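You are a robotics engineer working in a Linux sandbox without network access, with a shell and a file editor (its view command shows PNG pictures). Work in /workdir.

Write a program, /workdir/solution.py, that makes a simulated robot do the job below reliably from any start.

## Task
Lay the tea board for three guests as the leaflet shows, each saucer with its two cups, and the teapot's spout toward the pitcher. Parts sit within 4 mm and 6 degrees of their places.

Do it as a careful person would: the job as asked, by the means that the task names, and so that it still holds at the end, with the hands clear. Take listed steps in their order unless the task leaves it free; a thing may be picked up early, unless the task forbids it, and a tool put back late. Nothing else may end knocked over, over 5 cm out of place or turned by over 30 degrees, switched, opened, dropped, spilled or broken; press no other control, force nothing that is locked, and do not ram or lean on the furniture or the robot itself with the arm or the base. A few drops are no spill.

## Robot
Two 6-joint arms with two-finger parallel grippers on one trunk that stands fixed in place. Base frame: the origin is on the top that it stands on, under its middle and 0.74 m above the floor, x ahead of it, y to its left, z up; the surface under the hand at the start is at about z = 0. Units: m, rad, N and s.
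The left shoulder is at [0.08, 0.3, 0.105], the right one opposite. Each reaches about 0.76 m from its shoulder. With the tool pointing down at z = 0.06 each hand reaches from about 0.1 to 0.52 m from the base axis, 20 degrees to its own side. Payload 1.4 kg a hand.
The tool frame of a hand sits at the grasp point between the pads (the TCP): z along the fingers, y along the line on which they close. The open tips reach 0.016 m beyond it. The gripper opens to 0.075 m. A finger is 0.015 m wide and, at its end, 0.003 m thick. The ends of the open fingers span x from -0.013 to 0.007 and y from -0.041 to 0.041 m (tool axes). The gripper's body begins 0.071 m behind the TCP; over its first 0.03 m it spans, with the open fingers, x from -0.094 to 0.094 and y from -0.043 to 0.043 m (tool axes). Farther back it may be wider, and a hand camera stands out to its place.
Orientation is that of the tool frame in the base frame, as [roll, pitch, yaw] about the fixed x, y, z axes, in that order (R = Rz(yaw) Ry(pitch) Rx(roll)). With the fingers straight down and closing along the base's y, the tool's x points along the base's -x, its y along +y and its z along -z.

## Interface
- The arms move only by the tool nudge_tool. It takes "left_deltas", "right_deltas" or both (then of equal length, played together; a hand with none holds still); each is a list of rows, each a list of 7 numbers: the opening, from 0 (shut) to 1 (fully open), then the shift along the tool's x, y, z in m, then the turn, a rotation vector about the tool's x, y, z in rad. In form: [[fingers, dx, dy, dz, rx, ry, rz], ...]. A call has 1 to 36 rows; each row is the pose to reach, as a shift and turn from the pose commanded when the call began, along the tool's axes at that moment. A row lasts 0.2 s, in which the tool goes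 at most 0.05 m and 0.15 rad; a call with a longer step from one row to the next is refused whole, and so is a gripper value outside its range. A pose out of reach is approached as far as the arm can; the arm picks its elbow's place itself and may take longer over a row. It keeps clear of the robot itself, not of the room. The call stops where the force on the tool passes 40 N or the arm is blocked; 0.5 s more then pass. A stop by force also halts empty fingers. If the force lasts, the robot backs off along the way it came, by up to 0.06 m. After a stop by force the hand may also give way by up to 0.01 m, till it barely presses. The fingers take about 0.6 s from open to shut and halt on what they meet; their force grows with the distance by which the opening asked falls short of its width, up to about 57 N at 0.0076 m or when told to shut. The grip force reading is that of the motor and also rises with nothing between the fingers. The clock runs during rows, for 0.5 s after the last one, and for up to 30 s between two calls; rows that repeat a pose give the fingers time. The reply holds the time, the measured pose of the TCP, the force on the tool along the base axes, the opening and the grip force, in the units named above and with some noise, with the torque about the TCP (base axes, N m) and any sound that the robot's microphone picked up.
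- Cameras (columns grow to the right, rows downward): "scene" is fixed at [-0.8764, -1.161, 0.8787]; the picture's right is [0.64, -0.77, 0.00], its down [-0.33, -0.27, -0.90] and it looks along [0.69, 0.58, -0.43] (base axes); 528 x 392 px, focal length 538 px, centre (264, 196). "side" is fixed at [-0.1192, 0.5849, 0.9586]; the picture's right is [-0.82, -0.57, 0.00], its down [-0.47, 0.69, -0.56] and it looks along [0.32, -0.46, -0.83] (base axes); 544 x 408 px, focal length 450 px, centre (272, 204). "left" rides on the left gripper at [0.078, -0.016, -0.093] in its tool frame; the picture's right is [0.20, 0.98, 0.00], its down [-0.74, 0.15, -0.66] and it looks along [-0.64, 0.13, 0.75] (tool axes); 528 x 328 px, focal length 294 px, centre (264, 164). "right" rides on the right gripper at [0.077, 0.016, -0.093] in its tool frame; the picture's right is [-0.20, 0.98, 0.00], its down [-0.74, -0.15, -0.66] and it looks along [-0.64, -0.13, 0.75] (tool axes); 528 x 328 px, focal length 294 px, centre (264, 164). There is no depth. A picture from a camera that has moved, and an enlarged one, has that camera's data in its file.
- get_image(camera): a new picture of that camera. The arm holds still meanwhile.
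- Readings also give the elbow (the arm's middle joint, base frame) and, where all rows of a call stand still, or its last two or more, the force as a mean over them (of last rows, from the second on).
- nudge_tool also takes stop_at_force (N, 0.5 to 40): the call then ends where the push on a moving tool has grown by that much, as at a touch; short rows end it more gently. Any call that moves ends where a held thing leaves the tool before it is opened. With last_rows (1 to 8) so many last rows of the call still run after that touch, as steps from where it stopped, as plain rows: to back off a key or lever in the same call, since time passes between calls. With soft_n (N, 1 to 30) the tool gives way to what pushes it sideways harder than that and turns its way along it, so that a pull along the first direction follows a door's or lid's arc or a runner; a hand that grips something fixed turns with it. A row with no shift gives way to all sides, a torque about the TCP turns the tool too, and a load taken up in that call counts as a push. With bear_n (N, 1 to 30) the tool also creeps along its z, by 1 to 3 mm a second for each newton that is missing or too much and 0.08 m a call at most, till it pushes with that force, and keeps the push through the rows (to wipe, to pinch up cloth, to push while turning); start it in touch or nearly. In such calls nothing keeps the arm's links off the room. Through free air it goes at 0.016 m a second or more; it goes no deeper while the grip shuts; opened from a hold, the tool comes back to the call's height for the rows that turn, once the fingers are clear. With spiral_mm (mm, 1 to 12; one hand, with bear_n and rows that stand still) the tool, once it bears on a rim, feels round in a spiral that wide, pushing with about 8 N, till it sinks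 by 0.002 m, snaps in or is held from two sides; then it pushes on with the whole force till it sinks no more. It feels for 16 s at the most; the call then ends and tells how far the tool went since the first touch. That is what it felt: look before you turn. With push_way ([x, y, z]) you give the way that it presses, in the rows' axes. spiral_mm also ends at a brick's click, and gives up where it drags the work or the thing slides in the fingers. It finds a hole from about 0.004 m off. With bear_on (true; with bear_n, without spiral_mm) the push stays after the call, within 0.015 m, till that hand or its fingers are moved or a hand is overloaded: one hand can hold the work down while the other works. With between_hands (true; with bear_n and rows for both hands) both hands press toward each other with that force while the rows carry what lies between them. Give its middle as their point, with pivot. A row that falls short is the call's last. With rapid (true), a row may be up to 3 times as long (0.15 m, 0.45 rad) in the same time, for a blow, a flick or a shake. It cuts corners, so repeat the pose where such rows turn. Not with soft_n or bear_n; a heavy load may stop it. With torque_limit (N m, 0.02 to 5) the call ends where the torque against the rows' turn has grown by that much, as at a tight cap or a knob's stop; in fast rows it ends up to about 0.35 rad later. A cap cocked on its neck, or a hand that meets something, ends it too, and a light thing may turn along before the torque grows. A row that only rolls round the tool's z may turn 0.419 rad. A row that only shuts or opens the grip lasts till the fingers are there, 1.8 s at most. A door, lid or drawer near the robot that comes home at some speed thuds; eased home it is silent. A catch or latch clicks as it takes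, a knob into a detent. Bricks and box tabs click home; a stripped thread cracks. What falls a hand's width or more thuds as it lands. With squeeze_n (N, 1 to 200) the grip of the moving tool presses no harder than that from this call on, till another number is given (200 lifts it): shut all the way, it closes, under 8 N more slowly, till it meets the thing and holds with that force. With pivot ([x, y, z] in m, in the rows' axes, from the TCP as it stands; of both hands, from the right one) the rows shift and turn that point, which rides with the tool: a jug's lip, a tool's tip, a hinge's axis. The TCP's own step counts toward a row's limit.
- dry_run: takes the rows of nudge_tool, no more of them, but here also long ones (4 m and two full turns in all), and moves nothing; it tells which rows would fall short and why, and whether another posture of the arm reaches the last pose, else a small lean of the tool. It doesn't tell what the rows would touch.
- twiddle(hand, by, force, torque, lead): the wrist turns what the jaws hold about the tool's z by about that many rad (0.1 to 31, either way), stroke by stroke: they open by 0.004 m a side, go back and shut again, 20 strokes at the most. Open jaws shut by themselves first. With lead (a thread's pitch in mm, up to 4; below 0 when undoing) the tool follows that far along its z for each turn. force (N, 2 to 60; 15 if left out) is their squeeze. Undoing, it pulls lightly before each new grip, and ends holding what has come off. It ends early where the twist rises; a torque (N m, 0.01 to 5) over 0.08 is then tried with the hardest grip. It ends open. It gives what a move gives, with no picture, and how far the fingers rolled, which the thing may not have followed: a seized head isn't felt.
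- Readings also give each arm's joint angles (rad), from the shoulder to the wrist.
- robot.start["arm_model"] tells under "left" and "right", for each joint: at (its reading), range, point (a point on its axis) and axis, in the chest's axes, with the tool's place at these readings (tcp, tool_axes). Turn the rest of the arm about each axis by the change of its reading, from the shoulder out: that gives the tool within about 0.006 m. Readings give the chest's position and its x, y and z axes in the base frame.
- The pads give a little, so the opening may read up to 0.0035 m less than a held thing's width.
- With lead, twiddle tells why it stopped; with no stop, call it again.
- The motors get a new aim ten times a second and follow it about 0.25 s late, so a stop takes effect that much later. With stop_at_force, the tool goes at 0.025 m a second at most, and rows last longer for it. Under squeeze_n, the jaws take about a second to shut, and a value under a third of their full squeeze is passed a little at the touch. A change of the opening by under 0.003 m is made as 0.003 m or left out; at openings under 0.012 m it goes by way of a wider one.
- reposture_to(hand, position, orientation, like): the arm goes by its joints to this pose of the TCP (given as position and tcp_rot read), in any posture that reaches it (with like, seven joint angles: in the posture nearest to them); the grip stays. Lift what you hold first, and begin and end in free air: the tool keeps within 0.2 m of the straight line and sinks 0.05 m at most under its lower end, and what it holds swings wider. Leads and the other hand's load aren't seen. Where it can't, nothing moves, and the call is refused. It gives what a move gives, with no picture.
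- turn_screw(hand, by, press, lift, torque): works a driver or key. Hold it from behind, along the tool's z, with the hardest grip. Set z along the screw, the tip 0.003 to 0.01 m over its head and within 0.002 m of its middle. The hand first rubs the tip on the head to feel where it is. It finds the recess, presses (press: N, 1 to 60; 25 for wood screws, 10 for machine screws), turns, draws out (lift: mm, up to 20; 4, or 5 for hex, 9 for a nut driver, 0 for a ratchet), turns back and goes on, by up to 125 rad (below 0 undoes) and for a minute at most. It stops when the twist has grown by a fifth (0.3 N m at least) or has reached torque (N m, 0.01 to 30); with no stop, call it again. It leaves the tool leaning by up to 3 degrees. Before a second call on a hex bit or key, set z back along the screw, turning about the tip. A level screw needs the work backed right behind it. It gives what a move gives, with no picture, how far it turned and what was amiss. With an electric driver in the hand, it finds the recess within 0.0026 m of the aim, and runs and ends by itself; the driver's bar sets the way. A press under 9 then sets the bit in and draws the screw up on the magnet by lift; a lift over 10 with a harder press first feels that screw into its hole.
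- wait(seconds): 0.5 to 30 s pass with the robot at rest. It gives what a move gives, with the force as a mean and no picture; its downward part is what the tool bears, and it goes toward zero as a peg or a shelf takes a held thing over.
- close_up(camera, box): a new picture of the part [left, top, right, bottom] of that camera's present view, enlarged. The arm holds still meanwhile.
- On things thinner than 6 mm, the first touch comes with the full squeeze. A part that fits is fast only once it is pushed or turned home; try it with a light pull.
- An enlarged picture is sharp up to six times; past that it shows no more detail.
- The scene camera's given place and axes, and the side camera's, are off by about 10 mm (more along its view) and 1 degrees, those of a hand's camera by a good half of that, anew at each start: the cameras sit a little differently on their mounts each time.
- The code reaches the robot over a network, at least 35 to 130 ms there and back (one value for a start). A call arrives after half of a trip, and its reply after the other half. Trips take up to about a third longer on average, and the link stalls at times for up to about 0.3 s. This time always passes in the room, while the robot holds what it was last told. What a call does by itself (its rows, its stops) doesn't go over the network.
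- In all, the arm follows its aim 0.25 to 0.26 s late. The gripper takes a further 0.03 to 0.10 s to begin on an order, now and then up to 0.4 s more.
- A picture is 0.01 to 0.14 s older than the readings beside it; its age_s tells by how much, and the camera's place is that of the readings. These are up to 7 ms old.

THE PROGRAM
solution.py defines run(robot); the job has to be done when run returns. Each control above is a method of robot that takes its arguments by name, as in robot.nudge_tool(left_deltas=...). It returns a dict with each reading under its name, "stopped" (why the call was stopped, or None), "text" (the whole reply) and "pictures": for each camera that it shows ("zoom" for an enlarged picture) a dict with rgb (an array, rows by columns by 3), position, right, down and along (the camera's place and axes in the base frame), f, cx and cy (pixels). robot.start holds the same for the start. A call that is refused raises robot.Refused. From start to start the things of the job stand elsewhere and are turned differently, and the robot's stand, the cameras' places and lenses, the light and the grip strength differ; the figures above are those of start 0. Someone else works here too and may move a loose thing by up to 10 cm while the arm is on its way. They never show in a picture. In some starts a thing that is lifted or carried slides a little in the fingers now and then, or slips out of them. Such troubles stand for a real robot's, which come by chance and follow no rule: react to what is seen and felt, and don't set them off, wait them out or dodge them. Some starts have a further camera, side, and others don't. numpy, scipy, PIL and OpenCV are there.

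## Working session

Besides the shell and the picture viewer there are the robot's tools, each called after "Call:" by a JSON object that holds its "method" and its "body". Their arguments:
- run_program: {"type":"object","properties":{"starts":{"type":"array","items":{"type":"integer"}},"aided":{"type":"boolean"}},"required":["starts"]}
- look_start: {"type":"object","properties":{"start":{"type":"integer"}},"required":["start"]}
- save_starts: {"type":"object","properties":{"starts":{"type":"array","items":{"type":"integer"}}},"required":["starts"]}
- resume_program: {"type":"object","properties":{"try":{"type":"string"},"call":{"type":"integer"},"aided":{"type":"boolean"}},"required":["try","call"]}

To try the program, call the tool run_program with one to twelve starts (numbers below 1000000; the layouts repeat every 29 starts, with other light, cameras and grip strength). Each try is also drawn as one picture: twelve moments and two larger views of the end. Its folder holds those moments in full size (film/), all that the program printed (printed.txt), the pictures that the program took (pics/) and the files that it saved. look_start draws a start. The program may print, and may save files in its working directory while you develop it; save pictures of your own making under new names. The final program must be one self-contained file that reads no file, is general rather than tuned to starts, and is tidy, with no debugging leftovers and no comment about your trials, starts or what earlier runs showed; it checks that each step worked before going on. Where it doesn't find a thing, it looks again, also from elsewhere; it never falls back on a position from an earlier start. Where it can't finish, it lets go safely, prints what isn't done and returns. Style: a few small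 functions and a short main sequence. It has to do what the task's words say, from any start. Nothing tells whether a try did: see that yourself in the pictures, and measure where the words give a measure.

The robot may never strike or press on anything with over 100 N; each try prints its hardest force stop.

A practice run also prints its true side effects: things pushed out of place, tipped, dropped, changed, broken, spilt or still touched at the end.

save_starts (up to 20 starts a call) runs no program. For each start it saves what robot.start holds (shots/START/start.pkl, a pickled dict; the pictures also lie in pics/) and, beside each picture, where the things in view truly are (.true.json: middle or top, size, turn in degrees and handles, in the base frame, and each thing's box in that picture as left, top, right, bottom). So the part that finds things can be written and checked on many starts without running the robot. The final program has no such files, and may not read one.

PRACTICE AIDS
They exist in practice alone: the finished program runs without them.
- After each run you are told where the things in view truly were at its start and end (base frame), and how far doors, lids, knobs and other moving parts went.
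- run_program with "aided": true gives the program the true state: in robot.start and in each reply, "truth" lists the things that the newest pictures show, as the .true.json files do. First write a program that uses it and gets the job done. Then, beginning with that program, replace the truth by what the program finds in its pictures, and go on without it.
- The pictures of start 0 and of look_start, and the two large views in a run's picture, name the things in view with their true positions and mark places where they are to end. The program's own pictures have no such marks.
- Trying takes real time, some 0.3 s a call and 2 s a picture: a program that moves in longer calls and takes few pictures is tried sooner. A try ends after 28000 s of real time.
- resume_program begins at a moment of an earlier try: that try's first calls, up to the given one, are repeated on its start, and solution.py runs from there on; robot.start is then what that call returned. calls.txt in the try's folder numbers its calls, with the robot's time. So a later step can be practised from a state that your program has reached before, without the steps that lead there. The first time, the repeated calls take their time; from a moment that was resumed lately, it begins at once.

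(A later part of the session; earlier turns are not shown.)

Call:
{"method": "run_program", "body": {"starts": [2000,2001,2002,2003,2005,2006,2100,2101,2104], "aided": true}}

```text
start 2000: the program ran to its end; ended at 90 s after 44 calls; force stops 0; side effects: none; picture: runs/038_start2000/film.png
truly, at the start (base frame, m): drip pan middle [0.134, 0.019, 0.015], turned -173.0 degrees; bamboo grate middle [0.435, -0.403, 0.009], turned 71.0 degrees; clay teapot middle [0.229, -0.321, 0.031], turned -30.0 degrees; teapot infuser middle [0.19, -0.122, 0.024], turned -56.0 degrees; clay lid middle [0.579, -0.292, 0.016], turned -7.0 degrees; sharing pitcher middle [0.439, -0.195, 0.033], turned -117.0 degrees; copper strainer middle [0.612, -0.164, 0.01], turned 19.0 degrees; tool block middle [0.068, -0.09, 0.025], turned 113.0 degrees; bamboo scoop middle [0.514, 0.146, 0.006], turned -6.0 degrees; pot brush middle [0.513, -0.03, 0.006], turned 176.0 degrees; green oblong saucer middle [0.154, 0.416, 0.008], turned -98.0 degrees; green tasting cup middle [0.554, 0.345, 0.015], turned 78.0 degrees; green aroma cup middle [0.042, 0.462, 0.025], turned 99.0 degrees; white oblong saucer middle [0.447, 0.331, 0.008], turned -12.0 degrees; white aroma cup middle [0.348, 0.425, 0.025], turned 175.0 degrees; blue oblong saucer middle [0.183, 0.152, 0.008], turned 180.0 degrees
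truly, at the end (base frame, m): drip pan middle [0.134, 0.019, 0.015], turned -173.0 degrees; bamboo grate middle [0.435, -0.403, 0.009], turned 71.0 degrees; clay teapot middle [0.229, -0.321, 0.031], turned -30.0 degrees; teapot infuser middle [0.19, -0.122, 0.024], turned -56.0 degrees; clay lid middle [0.579, -0.292, 0.016], turned -7.0 degrees; sharing pitcher middle [0.439, -0.195, 0.033], turned -117.0 degrees; copper strainer middle [0.612, -0.164, 0.01], turned 19.0 degrees; tool block middle [0.068, -0.09, 0.025], turned 113.0 degrees; bamboo scoop middle [0.514, 0.146, 0.006], turned -6.0 degrees; pot brush middle [0.513, -0.03, 0.006], turned 176.0 degrees; green oblong saucer middle [0.154, 0.416, 0.008], turned -98.0 degrees; green tasting cup middle [0.554, 0.345, 0.015], turned 78.0 degrees; green aroma cup middle [0.042, 0.462, 0.025], turned 99.0 degrees; white oblong saucer middle [0.447, 0.331, 0.008], turned -12.0 degrees; white tasting cup middle [0.313, 0.576, 0.015], turned 123.0 degrees; white aroma cup middle [0.348, 0.425, 0.025], turned 175.0 degrees
Stopped: trial over
Not in place: scoop

start 2001: the program ran to its end; ended at 93 s after 44 calls; force stops 0; side effects: none; picture: runs/038_start2001/film.png
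truly, at the start (base frame, m): drip pan middle [0.109, -0.139, 0.015], turned -58.0 degrees; bamboo grate middle [0.347, -0.286, 0.009], turned -87.0 degrees; clay teapot middle [0.453, -0.303, 0.031], turned -87.0 degrees; teapot infuser middle [0.221, -0.316, 0.024], turned -46.0 degrees; clay lid middle [0.455, -0.476, 0.016], turned 39.0 degrees; sharing pitcher middle [0.631, -0.267, 0.033], turned 41.0 degrees; copper strainer middle [0.569, -0.358, 0.01], turned -78.0 degrees; tool block middle [0.226, -0.484, 0.025], turned -129.0 degrees; bamboo scoop middle [0.541, 0.027, 0.006], turned -14.0 degrees; pot brush middle [0.541, -0.134, 0.006], turned -160.0 degrees; green oblong saucer middle [0.193, 0.207, 0.008], turned -120.0 degrees; green tasting cup middle [0.611, 0.285, 0.015], turned 112.0 degrees; green aroma cup middle [0.387, 0.404, 0.025], turned -120.0 degrees; white oblong saucer middle [0.518, 0.293, 0.008], turned 106.0 degrees; white tasting cup middle [0.369, 0.326, 0.015], turned 76.0 degrees; white aroma cup middle [0.624, 0.404, 0.025], turned 13.0 degrees
truly, at the end (base frame, m): drip pan middle [0.109, -0.139, 0.015], turned -58.0 degrees; bamboo grate middle [0.347, -0.286, 0.009], turned -87.0 degrees; clay teapot middle [0.453, -0.303, 0.031], turned -87.0 degrees; teapot infuser middle [0.221, -0.316, 0.024], turned -46.0 degrees; clay lid middle [0.455, -0.476, 0.016], turned 39.0 degrees; sharing pitcher middle [0.631, -0.267, 0.033], turned 41.0 degrees; copper strainer middle [0.569, -0.358, 0.01], turned -78.0 degrees; tool block middle [0.226, -0.484, 0.025], turned -129.0 degrees; bamboo scoop middle [0.541, 0.027, 0.006], turned -14.0 degrees; pot brush middle [0.541, -0.134, 0.006], turned -160.0 degrees; green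 oblong saucer middle [0.193, 0.207, 0.008], turned -120.0 degrees; green tasting cup middle [0.611, 0.285, 0.015], turned 112.0 degrees; green aroma cup middle [0.387, 0.404, 0.025], turned -120.0 degrees; white oblong saucer middle [0.518, 0.293, 0.008], turned 106.0 degrees; white tasting cup middle [0.369, 0.326, 0.015], turned 76.0 degrees; white aroma cup middle [0.624, 0.404, 0.025], turned 13.0 degrees
Stopped: trial over
Not in place: scoop

start 2002: the program ran to its end; ended at 93 s after 44 calls; force stops 0; side effects: none; picture: runs/038_start2002/film.png
truly, at the start (base frame, m): drip pan middle [0.219, -0.392, 0.015], turned 138.0 degrees; bamboo grate middle [0.353, -0.359, 0.009], turned -86.0 degrees; clay teapot middle [0.458, -0.374, 0.031], turned -83.0 degrees; teapot infuser middle [0.333, -0.596, 0.024], turned -152.0 degrees; clay lid middle [0.518, -0.562, 0.016], turned -24.0 degrees; sharing pitcher middle [0.341, -0.498, 0.033], turned -101.0 degrees; copper strainer middle [0.598, -0.469, 0.01], turned -58.0 degrees; tool block middle [0.249, -0.499, 0.025], turned 107.0 degrees; bamboo scoop middle [0.521, -0.011, 0.006], turned 4.0 degrees; pot brush middle [0.517, -0.195, 0.006], turned -178.0 degrees; green oblong saucer middle [0.195, -0.047, 0.008], turned -10.0 degrees; green tasting cup middle [0.199, 0.12, 0.015], turned 102.0 degrees; green aroma cup middle [0.494, 0.291, 0.025], turned -70.0 degrees; white oblong saucer middle [0.105, 0.109, 0.008], turned 60.0 degrees; white tasting cup middle [0.377, 0.189, 0.015], turned 27.0 degrees; white aroma cup middle [0.674, 0.226, 0.025], turned -50.0 degrees
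truly, at the end (base frame, m): drip pan middle [0.219, -0.392, 0.015], turned 138.0 degrees; bamboo grate middle [0.353, -0.359, 0.009], turned -86.0 degrees; clay teapot middle [0.458, -0.374, 0.031], turned -83.0 degrees; teapot infuser middle [0.333, -0.596, 0.024], turned -152.0 degrees; clay lid middle [0.518, -0.562, 0.016], turned -24.0 degrees; sharing pitcher middle [0.341, -0.498, 0.033], turned -101.0 degrees; copper strainer middle [0.598, -0.469, 0.01], turned -58.0 degrees; tool block middle [0.249, -0.499, 0.025], turned 107.0 degrees; bamboo scoop middle [0.521, -0.011, 0.006], turned 4.0 degrees; pot brush middle [0.517, -0.195, 0.006], turned -178.0 degrees; green oblong saucer middle [0.195, -0.047, 0.008], turned -10.0 degrees; green tasting cup middle [0.199, 0.12, 0.015], turned 102.0 degrees; green aroma cup middle [0.494, 0.291, 0.025], turned -70.0 degrees; white oblong saucer middle [0.105, 0.109, 0.008], turned 60.0 degrees; white tasting cup middle [0.377, 0.189, 0.015], turned 27.0 degrees; white aroma cup middle [0.674, 0.226, 0.025], turned -50.0 degrees
Stopped: trial over
Not in place: scoop

start 2003: the program ran to its end; ended at 92 s after 44 calls; force stops 0; side effects: none; picture: runs/038_start2003/film.png
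truly, at the start (base frame, m): drip pan middle [0.144, -0.135, 0.015], turned -8.0 degrees; bamboo grate middle [0.369, -0.164, 0.009], turned -94.0 degrees; clay teapot middle [0.463, -0.182, 0.031], turned -82.0 degrees; teapot infuser middle [0.669, -0.2, 0.024], turned -128.0 degrees; clay lid middle [0.23, -0.399, 0.016], turned -66.0 degrees; sharing pitcher middle [0.553, -0.124, 0.033], turned -79.0 degrees; copper strainer middle [0.411, -0.334, 0.01], turned -142.0 degrees; tool block middle [0.268, -0.226, 0.025], turned -41.0 degrees; bamboo scoop middle [0.542, 0.17, 0.006], turned -2.0 degrees; pot brush middle [0.542, 0.017, 0.006], turned 170.0 degrees; green oblong saucer middle [0.176, 0.178, 0.008], turned 112.0 degrees; green tasting cup middle [0.457, 0.386, 0.015], turned -27.0 degrees; green aroma cup middle [0.38, 0.399, 0.025], turned 38.0 degrees; white oblong saucer middle [0.117, 0.425, 0.008], turned 7.0 degrees; white tasting cup middle [0.322, 0.487, 0.015], turned 143.0 degrees; white aroma cup middle [0.279, 0.392, 0.025], turned -84.0 degrees
truly, at the end (base frame, m): drip pan middle [0.144, -0.135, 0.015], turned -8.0 degrees; bamboo grate middle [0.369, -0.164, 0.009], turned -94.0 degrees; clay teapot middle [0.463, -0.182, 0.031], turned -82.0 degrees; teapot infuser middle [0.669, -0.2, 0.024], turned -128.0 degrees; clay lid middle [0.23, -0.399, 0.016], turned -66.0 degrees; sharing pitcher middle [0.553, -0.124, 0.033], turned -79.0 degrees; copper strainer middle [0.411, -0.334, 0.01], turned -142.0 degrees; tool block middle [0.268, -0.226, 0.025], turned -41.0 degrees; bamboo scoop middle [0.542, 0.17, 0.006], turned -2.0 degrees; pot brush middle [0.542, 0.017, 0.006], turned 170.0 degrees; green oblong saucer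 middle [0.176, 0.178, 0.008], turned 112.0 degrees; green tasting cup middle [0.457, 0.386, 0.015], turned -27.0 degrees; green aroma cup middle [0.38, 0.399, 0.025], turned 38.0 degrees; white oblong saucer middle [0.117, 0.425, 0.008], turned 7.0 degrees; white tasting cup middle [0.322, 0.487, 0.015], turned 143.0 degrees; white aroma cup middle [0.279, 0.392, 0.025], turned -84.0 degrees
Stopped: trial over
Not in place: scoop

start 2005: the program ran to its end; ended at 91 s after 44 calls; force stops 0; side effects: none; picture: runs/038_start2005/film.png
truly, at the start (base frame, m): drip pan middle [0.175, -0.189, 0.015], turned -101.0 degrees; bamboo grate middle [0.343, -0.046, 0.009], turned 52.0 degrees; clay teapot middle [0.466, 0.0, 0.031], turned -86.0 degrees; teapot infuser middle [0.122, 0.039, 0.024], turned -11.0 degrees; clay lid middle [0.194, 0.211, 0.016], turned 142.0 degrees; sharing pitcher middle [0.608, 0.044, 0.033], turned 166.0 degrees; copper strainer middle [0.461, -0.178, 0.01], turned -13.0 degrees; tool block middle [0.326, -0.208, 0.025], turned -84.0 degrees; bamboo scoop middle [0.513, 0.41, 0.006], turned -4.0 degrees; pot brush middle [0.507, 0.197, 0.006], turned -175.0 degrees; green oblong saucer middle [0.329, 0.533, 0.008], turned -176.0 degrees; green tasting cup middle [0.441, 0.608, 0.015], turned -169.0 degrees; green aroma cup middle [0.549, 0.655, 0.025], turned -60.0 degrees; white oblong saucer middle [0.334, 0.715, 0.008], turned -165.0 degrees; white tasting cup middle [0.468, 0.54, 0.015], turned -95.0 degrees; white aroma cup middle [0.31, 0.799, 0.025], turned 44.0 degrees
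truly, at the end (base frame, m): drip pan middle [0.175, -0.189, 0.015], turned -101.0 degrees; bamboo grate middle [0.343, -0.046, 0.009], turned 52.0 degrees; clay teapot middle [0.466, 0.0, 0.031], turned -86.0 degrees; teapot infuser middle [0.122, 0.039, 0.024], turned -11.0 degrees; clay lid middle [0.194, 0.211, 0.016], turned 142.0 degrees; sharing pitcher middle [0.608, 0.044, 0.033], turned 166.0 degrees; copper strainer middle [0.461, -0.178, 0.01], turned -13.0 degrees; tool block middle [0.326, -0.208, 0.025], turned -84.0 degrees; bamboo scoop middle [0.513, 0.41, 0.006], turned -4.0 degrees; pot brush middle [0.507, 0.197, 0.006], turned -175.0 degrees; green oblong saucer middle [0.329, 0.533, 0.008], turned -176.0 degrees; green tasting cup middle [0.441, 0.608, 0.015], turned -169.0 degrees; green aroma cup middle [0.549, 0.655, 0.025], turned -60.0 degrees; white oblong saucer middle [0.334, 0.715, 0.008], turned -165.0 degrees; white tasting cup middle [0.468, 0.54, 0.015], turned -95.0 degrees; white aroma cup middle [0.31, 0.799, 0.025], turned 44.0 degrees
Stopped: trial over
Not in place: scoop

start 2006: the program ran to its end; ended at 813 s after 275 calls; force stops 0; side effects: none; picture: runs/038_start2006/film.png
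truly, at the start (base frame, m): drip pan middle [0.162, 0.045, 0.015], turned -80.0 degrees; bamboo grate middle [0.157, -0.123, 0.009], turned -39.0 degrees; clay teapot middle [0.469, -0.195, 0.031], turned -96.0 degrees; teapot infuser middle [0.439, -0.333, 0.024], turned 75.0 degrees; clay lid middle [0.299, -0.17, 0.016], turned 154.0 degrees; sharing pitcher middle [0.634, -0.162, 0.033], turned -20.0 degrees; copper strainer middle [0.321, -0.312, 0.01], turned 55.0 degrees; tool block middle [0.307, -0.414, 0.025], turned -136.0 degrees; bamboo scoop middle [0.507, 0.181, 0.006], turned -4.0 degrees; pot brush middle [0.503, -0.033, 0.006], turned -177.0 degrees; green oblong saucer middle [0.218, 0.263, 0.008], turned -95.0 degrees; green tasting cup middle [0.355, 0.486, 0.015], turned 83.0 degrees; green aroma cup middle [0.515, 0.297, 0.025], turned 98.0 degrees; white oblong saucer middle [0.653, 0.482, 0.008], turned 71.0 degrees; white tasting cup middle [0.155, 0.368, 0.015], turned -131.0 degrees; white aroma cup middle [0.433, 0.411, 0.025], turned -178.0 degrees
truly, at the end (base frame, m): drip pan middle [0.162, 0.045, 0.015], turned -80.0 degrees; bamboo grate middle [0.157, -0.123, 0.009], turned -39.0 degrees; clay teapot middle [0.469, -0.195, 0.031], turned -96.0 degrees; teapot infuser middle [0.439, -0.333, 0.024], turned 75.0 degrees; clay lid middle [0.299, -0.17, 0.016], turned 154.0 degrees; sharing pitcher middle [0.634, -0.162, 0.033], turned -20.0 degrees; copper strainer middle [0.321, -0.312, 0.01], turned 55.0 degrees; tool block middle [0.307, -0.414, 0.025], turned -136.0 degrees; bamboo scoop middle [0.542, -0.354, 0.006], turned 25.0 degrees; pot brush middle [0.503, -0.033, 0.006], turned -177.0 degrees; green oblong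 saucer middle [0.218, 0.263, 0.008], turned -95.0 degrees; green tasting cup middle [0.355, 0.486, 0.015], turned 83.0 degrees; green aroma cup middle [0.515, 0.297, 0.025], turned 98.0 degrees; white oblong saucer middle [0.653, 0.482, 0.008], turned 71.0 degrees; white tasting cup middle [0.155, 0.368, 0.015], turned -131.0 degrees; white aroma cup middle [0.433, 0.411, 0.025], turned -178.0 degrees
Stopped: trial over
Not in place: scoop

start 2100: the program ran to its end; ended at 907 s after 369 calls; force stops 0; side effects: none; picture: runs/038_start2100/film.png
truly, at the start (base frame, m): drip pan middle [0.222, -0.523, 0.015], turned -88.0 degrees; bamboo grate middle [0.0, -0.473, 0.009], turned 70.0 degrees; clay teapot middle [0.584, -0.608, 0.031], turned -84.0 degrees; teapot infuser middle [0.404, -0.661, 0.024], turned 38.0 degrees; clay lid middle [0.465, -0.566, 0.016], turned -54.0 degrees; sharing pitcher middle [0.471, -0.466, 0.033], turned -3.0 degrees; copper strainer middle [0.352, -0.563, 0.01], turned 113.0 degrees; tool block middle [0.109, -0.745, 0.025], turned 108.0 degrees; bamboo scoop middle [0.464, -0.19, 0.006], turned -6.0 degrees; pot brush middle [0.508, -0.302, 0.006], turned -177.0 degrees; green oblong saucer middle [0.396, 0.021, 0.008], turned 14.0 degrees; green tasting cup middle [0.548, -0.007, 0.015], turned -119.0 degrees; green aroma cup middle [0.152, 0.032, 0.025], turned 85.0 degrees; white oblong saucer middle [0.371, 0.16, 0.008], turned 162.0 degrees; white tasting cup middle [0.06, 0.083, 0.015], turned -173.0 degrees; white aroma cup middle [0.276, 0.031, 0.025], turned -154.0 degrees
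truly, at the end (base frame, m): drip pan middle [0.367, -0.224, 0.023], turned 90.0 degrees; bamboo grate middle [0.367, -0.224, 0.041], turned 90.0 degrees; clay teapot middle [0.584, -0.608, 0.031], turned -84.0 degrees; teapot infuser middle [0.404, -0.661, 0.024], turned 38.0 degrees; clay lid middle [0.465, -0.566, 0.016], turned -54.0 degrees; sharing pitcher middle [0.471, -0.466, 0.033], turned -3.0 degrees; copper strainer middle [0.352, -0.563, 0.01], turned 113.0 degrees; tool block middle [0.109, -0.745, 0.025], turned 108.0 degrees; bamboo scoop middle [0.464, -0.19, 0.006], turned -6.0 degrees; pot brush middle [0.508, -0.302, 0.006], turned -177.0 degrees; green oblong saucer middle [0.266, -0.137, 0.029], turned -90.0 degrees; green tasting cup middle [0.548, -0.007, 0.015], turned -119.0 degrees; green aroma cup middle [0.152, 0.032, 0.025], turned 85.0 degrees; white oblong saucer middle [0.266, -0.25, 0.029], turned -90.0 degrees; white tasting cup middle [0.06, 0.083, 0.015], turned -173.0 degrees; white aroma cup middle [0.276, 0.031, 0.025], turned -156.0 degrees
Stopped: dev limit
CRASH ": rows}, **options)
  File "solution.py", line 2325, in call
    if DEV["t"] > LIMIT: raise TimeoutError("dev limit")
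                         ^^^^^^^^^^^^^^^^^^^^^^^^^^^^^^^
TimeoutError: dev limit

start 2101: the program ran to its end; ended at 908 s after 363 calls; force stops 0; side effects: none; picture: runs/038_start2101/film.png
truly, at the start (base frame, m): drip pan middle [0.193, -0.031, 0.015], turned -134.0 degrees; bamboo grate middle [0.325, -0.076, 0.009], turned -75.0 degrees; clay teapot middle [0.465, -0.082, 0.031], turned -88.0 degrees; teapot infuser middle [0.124, -0.174, 0.024], turned 74.0 degrees; clay lid middle [0.346, -0.269, 0.016], turned 165.0 degrees; sharing pitcher middle [0.551, -0.025, 0.033], turned -95.0 degrees; copper strainer middle [0.56, -0.208, 0.01], turned -31.0 degrees; tool block middle [0.465, -0.244, 0.025], turned 148.0 degrees; bamboo scoop middle [0.529, 0.297, 0.006], turned 23.0 degrees; pot brush middle [0.552, 0.131, 0.006], turned -169.0 degrees; green oblong saucer middle [0.361, 0.471, 0.008], turned 89.0 degrees; green tasting cup middle [0.173, 0.271, 0.015], turned -146.0 degrees; green aroma cup middle [0.579, 0.603, 0.025], turned 127.0 degrees; white oblong saucer middle [0.513, 0.459, 0.008], turned -78.0 degrees; white tasting cup middle [0.295, 0.574, 0.015], turned -99.0 degrees; white aroma cup middle [0.652, 0.477, 0.025], turned 47.0 degrees
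truly, at the end (base frame, m): drip pan middle [0.417, 0.224, 0.023], turned -90.0 degrees; bamboo grate middle [0.416, 0.224, 0.041], turned 89.0 degrees; clay teapot middle [0.465, -0.082, 0.031], turned -88.0 degrees; teapot infuser middle [0.124, -0.174, 0.024], turned 74.0 degrees; clay lid middle [0.346, -0.269, 0.016], turned 165.0 degrees; sharing pitcher middle [0.551, -0.025, 0.033], turned -95.0 degrees; copper strainer middle [0.56, -0.208, 0.01], turned -31.0 degrees; tool block middle [0.465, -0.244, 0.025], turned 148.0 degrees; bamboo scoop middle [0.531, 0.29, 0.006], turned 22.0 degrees; pot brush middle [0.552, 0.131, 0.006], turned -169.0 degrees; green oblong saucer middle [0.315, 0.312, 0.029], turned -90.0 degrees; green tasting cup middle [0.173, 0.271, 0.015], turned -146.0 degrees; green aroma cup middle [0.579, 0.603, 0.025], turned 127.0 degrees; white oblong saucer middle [0.569, 0.416, 0.008], turned -106.0 degrees; white tasting cup middle [0.295, 0.574, 0.015], turned -99.0 degrees; white aroma cup middle [0.652, 0.477, 0.025], turned 47.0 degrees
Stopped: dev limit
CRASH ": rows}, **options)
  File "solution.py", line 2325, in call
    if DEV["t"] > LIMIT: raise TimeoutError("dev limit")
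                         ^^^^^^^^^^^^^^^^^^^^^^^^^^^^^^^
TimeoutError: dev limit

start 2104: the program ran to its end; ended at 926 s after 360 calls; force stops 0; side effects: none; picture: runs/038_start2104/film.png
truly, at the start (base frame, m): drip pan middle [0.121, -0.029, 0.015], turned 106.0 degrees; bamboo grate middle [0.317, -0.493, 0.009], turned -16.0 degrees; clay teapot middle [0.344, -0.268, 0.031], turned -143.0 degrees; teapot infuser middle [0.583, -0.384, 0.024], turned 44.0 degrees; clay lid middle [0.3, -0.389, 0.016], turned -4.0 degrees; sharing pitcher middle [0.583, -0.294, 0.033], turned 175.0 degrees; copper strainer middle [0.488, -0.36, 0.01], turned -43.0 degrees; tool block middle [0.161, -0.363, 0.025], turned 103.0 degrees; bamboo scoop middle [0.559, 0.06, 0.006], turned 6.0 degrees; pot brush middle [0.548, -0.115, 0.006], turned -160.0 degrees; green oblong saucer middle [0.425, 0.378, 0.008], turned -25.0 degrees; green tasting cup middle [0.607, 0.234, 0.015], turned 171.0 degrees; green aroma cup middle [0.529, 0.281, 0.025], turned -75.0 degrees; white oblong saucer middle [0.206, 0.476, 0.008], turned -170.0 degrees; white tasting cup middle [0.455, 0.269, 0.015], turned 153.0 degrees; white aroma cup middle [0.302, 0.235, 0.025], turned 5.0 degrees
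truly, at the end (base frame, m): drip pan middle [0.418, 0.025, 0.023], turned 90.0 degrees; bamboo grate middle [0.417, 0.024, 0.041], turned 90.0 degrees; clay teapot middle [0.344, -0.268, 0.031], turned -143.0 degrees; teapot infuser middle [0.583, -0.384, 0.024], turned 44.0 degrees; clay lid middle [0.3, -0.389, 0.016], turned -4.0 degrees; sharing pitcher middle [0.583, -0.294, 0.033], turned 175.0 degrees; copper strainer middle [0.488, -0.36, 0.01], turned -43.0 degrees; tool block middle [0.161, -0.363, 0.025], turned 103.0 degrees; bamboo scoop middle [0.559, 0.06, 0.006], turned 6.0 degrees; pot brush middle [0.548, -0.115, 0.006], turned -160.0 degrees; green oblong saucer middle [0.316, 0.113, 0.029], turned -90.0 degrees; green tasting cup middle [0.607, 0.234, 0.015], turned 171.0 degrees; green aroma cup middle [0.529, 0.281, 0.025], turned -75.0 degrees; white oblong saucer middle [0.343, 0.232, 0.008], turned -93.0 degrees; white tasting cup middle [0.455, 0.269, 0.015], turned 153.0 degrees; white aroma cup middle [0.302, 0.235, 0.025], turned 5.0 degrees
Stopped: dev limit
CRASH ": rows}, **options)
  File "solution.py", line 2325, in call
    if DEV["t"] > LIMIT: raise TimeoutError("dev limit")
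                         ^^^^^^^^^^^^^^^^^^^^^^^^^^^^^^^
TimeoutError: dev limit
```

```bash
cd /workdir/dev; grep -h "ROLL\|TROUBLE" ../runs/038_start2006/log.txt | cut -c1-220; echo ----; for s in 2100 2101 2104; do echo == $s; grep -h "INJECT\|SHOVE\|FOUND\|TROUBLE\|RIGHT" ../runs/038_start$s/log.txt | cut -c1-220; done
```

```text
[68 161s] ROLL 70 25 from 0 let go 70 now 0 off [242.2 428.6 -31.5]
[78 208s] ROLL 70 25 from 0 let go -70 now 0 off [277.1 493.5 -31.6]
[95 262s] ROLL 70 25 from 0 let go -70 now 0 off [276.6 493.7 -31.6]
[124 344s] ROLL 54 34 from 0 let go -54 now 0 off [-38.  -59.4 -40.5]
[147 403s] ROLL 54 34 from 0 let go 54 now 0 off [-11.7  64.9 -40.5]
[171 463s] ROLL 54 34 from 0 let go 54 now 0 off [ -5.8  72.6 -40.6]
[181 508s] ROLL 54 18 from 0 let go 54 now 0 off [-160.8  242.9  -24.5]
[202 558s] ROLL 54 18 from 0 let go 54 now 88 off [ 34.3  59.5 -18.7]
[221 638s] ROLL 54 18 from 88 let go 34 now 89 off [140.7  43.8 -12.1]
[230 675s] ROLL 40 14 from 89 let go 129 now 89 off [ 56.4  20.7 -12.1]
[251 725s] ROLL 40 14 from 89 let go 49 now -180 off [ 69.7   8.5 -19. ]
[274 789s] ROLL 40 14 from -180 let go 140 now 178 off [ 39.6 -60.7 -17.9]
----
== 2100
[81 140s] TROUBLE the grate is not where it was
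[90 152s] INJECT drop grate [ 241.7 -447.6  118. ]
[91 154s] TROUBLE injected drop
[97 167s] FOUND grate [ 204.9 -451.8   23.2] 38 fallen truth ([0.212, -0.447, 0.023], 39)
[97 167s] SHOVE grate 1.7 right tip [ 235.7 -398.3   46.9] way [-26. -45.]
[114 224s] FOUND grate [ 196.  -457.5    8.8] 0 table truth ([0.203, -0.453, 0.009], 0)
[124 266s] INJECT drop grate [ 208.  -447.3   90.1]
[125 268s] TROUBLE injected drop
[132 285s] FOUND grate [ 192.  -438.3    8.7] 0 table truth ([0.2, -0.433, 0.009], 0)
[186 384s] INJECT drop green saucer [290.2 -63.  111.1]
[187 385s] TROUBLE injected drop
[195 414s] FOUND green saucer [290.9 -56.6  27.1] 25 fallen truth ([0.295, -0.052, 0.026], 25)
[195 414s] SHOVE green saucer -1.0 right tip [253.  -88.4  30.6] way [93.5 78.4]
[213 487s] FOUND green saucer [326.  -28.8   7.1] 0 table truth ([0.329, -0.023, 0.008], 0)
[223 529s] INJECT drop green saucer [294.1 -65.3 172.8]
[224 530s] TROUBLE injected drop
[230 546s] FOUND green saucer [297.2 -61.2  27.9] 26 fallen truth ([0.301, -0.056, 0.027], 27)
[230 546s] SHOVE green saucer -1.1 right tip [260.2 -92.2  32.3] way [93.5 78.4]
[247 600s] FOUND green saucer [331.3 -29.6   7.1] 0 table truth ([0.335, -0.024, 0.008], 0)
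[303 712s] INJECT drop white saucer [291.8 -62.6 122.4]
[304 713s] TROUBLE injected drop
[310 727s] FOUND white saucer [289.3 -60.8  29.5] 25 fallen truth ([0.293, -0.055, 0.028], 25)
[310 727s] SHOVE white saucer -1.1 right tip [333.8 -77.   33.1] way [-95.8  34.9]
[328 795s] FOUND white saucer [234.1 -29.    7.1] 0 table truth ([0.239, -0.024, 0.008], 0)
[336 829s] INJECT drop white saucer [211.4 -62.2 118.6]
[337 830s] TROUBLE injected drop
[343 846s] FOUND white saucer [191.8 -56.8   7.1] 0 table truth ([0.197, -0.052, 0.008], 0)
== 2101
[81 138s] INJECT drop grate [350.1  15.  118.5]
[82 139s] TROUBLE injected drop
[89 156s] FOUND grate [349.7  10.   29.8] 20 fallen truth ([0.344, 0.003, 0.03], 20)
[89 156s] SHOVE grate -0.5 left tip [391.8  45.3  33.6] way [-93.5 -78.4]
[110 238s] FOUND grate [283.8 -37.9   8.8] 0 table truth ([0.278, -0.044, 0.009], 0)
[119 280s] INJECT drop grate [330.6  15.3 119.9]
[120 281s] TROUBLE injected drop
[127 297s] FOUND grate [332.8   8.9  29.4] 20 fallen truth ([0.327, 0.003, 0.029], 20)
[127 297s] SHOVE grate -0.3 left tip [381.2  26.6  33.1] way [-86.5 -31.5]
[145 369s] FOUND grate [273.5 -27.    8.8] 0 table truth ([0.268, -0.033, 0.009], 0)
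[205 467s] INJECT drop green saucer [301.2 399.3 113.7]
[206 468s] TROUBLE injected drop
[212 481s] FOUND green saucer [267.1 428.7  25.1] 90 fallen truth ([0.263, 0.422, 0.025], 90)
[212 481s] SHOVE green saucer none
[212 481s] RIGHT green saucer 90 [267.1 428.7  25.1] 4.8 left w14 11 > 55 up 36 [ 356.  -125.9]
[227 528s] TROUBLE the green saucer is not where it was
[236 553s] FOUND green saucer [ 355.1 -108.5    7.1] 0 table truth ([0.349, -0.114, 0.008], 0)
[247 604s] INJECT drop green saucer [373.3  18.7 123.9]
[248 606s] TROUBLE injected drop
[255 626s] FOUND green saucer [372.4  12.6  27.2] 29 fallen truth ([0.367, 0.006, 0.027], 29)
[255 626s] SHOVE green saucer -0.8 left tip [407.3  73.   30.8] way [-51.  -88.3]
[275 694s] FOUND green saucer [356.3 -15.    7.1] 0 table truth ([0.351, -0.021, 0.008], 0)
[311 760s] INJECT drop white saucer [474.7 401.1 124.4]
[312 761s] TROUBLE injected drop
[318 774s] FOUND white saucer [481.2 402.6  22.2] 40 fallen truth ([0.477, 0.396, 0.022], 40)
[318 774s] SHOVE white saucer -0.6 left tip [517.1 340.6  26.6] way [-61.  105.7]
[341 836s] FOUND white saucer [467.6 429.8   7.1] 0 table truth ([0.463, 0.423, 0.008], 0)
[349 878s] INJECT drop white saucer [476.6 398.4 158.6]
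[350 879s] TROUBLE injected drop
[362 905s] NOT FOUND white saucer [573.7 423.1   7. ] 0 table truth ([0.569, 0.416, 0.008], 180)
== 2104
[89 149s] INJECT drop grate [ 473.6 -193.1  103.4]
[90 150s] TROUBLE injected drop
[97 166s] FOUND grate [ 491.7 -189.2   24.8] 33 fallen truth ([0.491, -0.185, 0.022], 35)
[97 166s] SHOVE grate -1.4 right tip [ 506.7 -103.8   12.9] way [ -17.7 -100.5]
[114 225s] FOUND grate [ 485.2 -260.5    8.8] 0 table truth ([0.484, -0.256, 0.009], 0)
[122 265s] INJECT drop grate [ 486.7 -193.6   94.6]
[123 266s] TROUBLE injected drop
[130 282s] FOUND grate [ 497.6 -189.6   22. ] 33 fallen truth ([0.496, -0.186, 0.021], 33)
[130 282s] SHOVE grate -1.4 right tip [ 512.3 -106.6   18. ] way [ -17.7 -100.5]
[149 345s] FOUND grate [ 481.3 -268.3    8.8] 0 table truth ([0.48, -0.263, 0.009], 0)
[186 422s] INJECT drop green saucer [355.9 190.9 100. ]
[187 423s] TROUBLE injected drop
[193 435s] FOUND green saucer [354.6 196.   26.4] 23 fallen truth ([0.355, 0.2, 0.026], 23)
[193 435s] SHOVE green saucer -0.4 right tip [342.5 126.9  33.9] way [ 17.7 100.5]
[213 506s] FOUND green saucer [365.6 227.5   7.1] 0 table truth ([0.367, 0.231, 0.008], 0)
[222 542s] INJECT drop green saucer [356.9 188.3 167.5]
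[223 543s] TROUBLE injected drop
[229 555s] FOUND green saucer [357.8 192.9  25.5] 157 fallen truth ([0.358, 0.197, 0.027], 24)
[229 555s] SHOVE green saucer -0.1 left tip [327.5 140.4  47.3] way [46.  79.7]
[245 613s] FOUND green saucer [363.8 204.5  25.3] 21 fallen truth ([0.365, 0.207, 0.024], 20)
[296 703s] INJECT drop white saucer [376.2 184.8 105.6]
[297 704s] TROUBLE injected drop
[303 718s] FOUND white saucer [375.2 186.7  30.5] 28 fallen truth ([0.376, 0.189, 0.03], 28)
[303 718s] SHOVE white saucer -1.0 left tip [363.1 118.1  34.1] way [ 19.4 110.3]
[319 770s] FOUND white saucer [390.  229.2   7.1] 0 table truth ([0.391, 0.232, 0.008], 0)
[327 803s] INJECT drop white saucer [354.7 186.3 117.5]
[328 804s] TROUBLE injected drop
[334 816s] FOUND white saucer [348.6 187.2  30.2] 28 fallen truth ([0.349, 0.191, 0.029], 27)
[334 816s] SHOVE white saucer -0.5 left tip [360.7 118.5  33.8] way [-22.9 130. ]
[358 898s] FOUND white saucer [342.1 227.8   7.1] 0 table truth ([0.343, 0.232, 0.008], 0)
```

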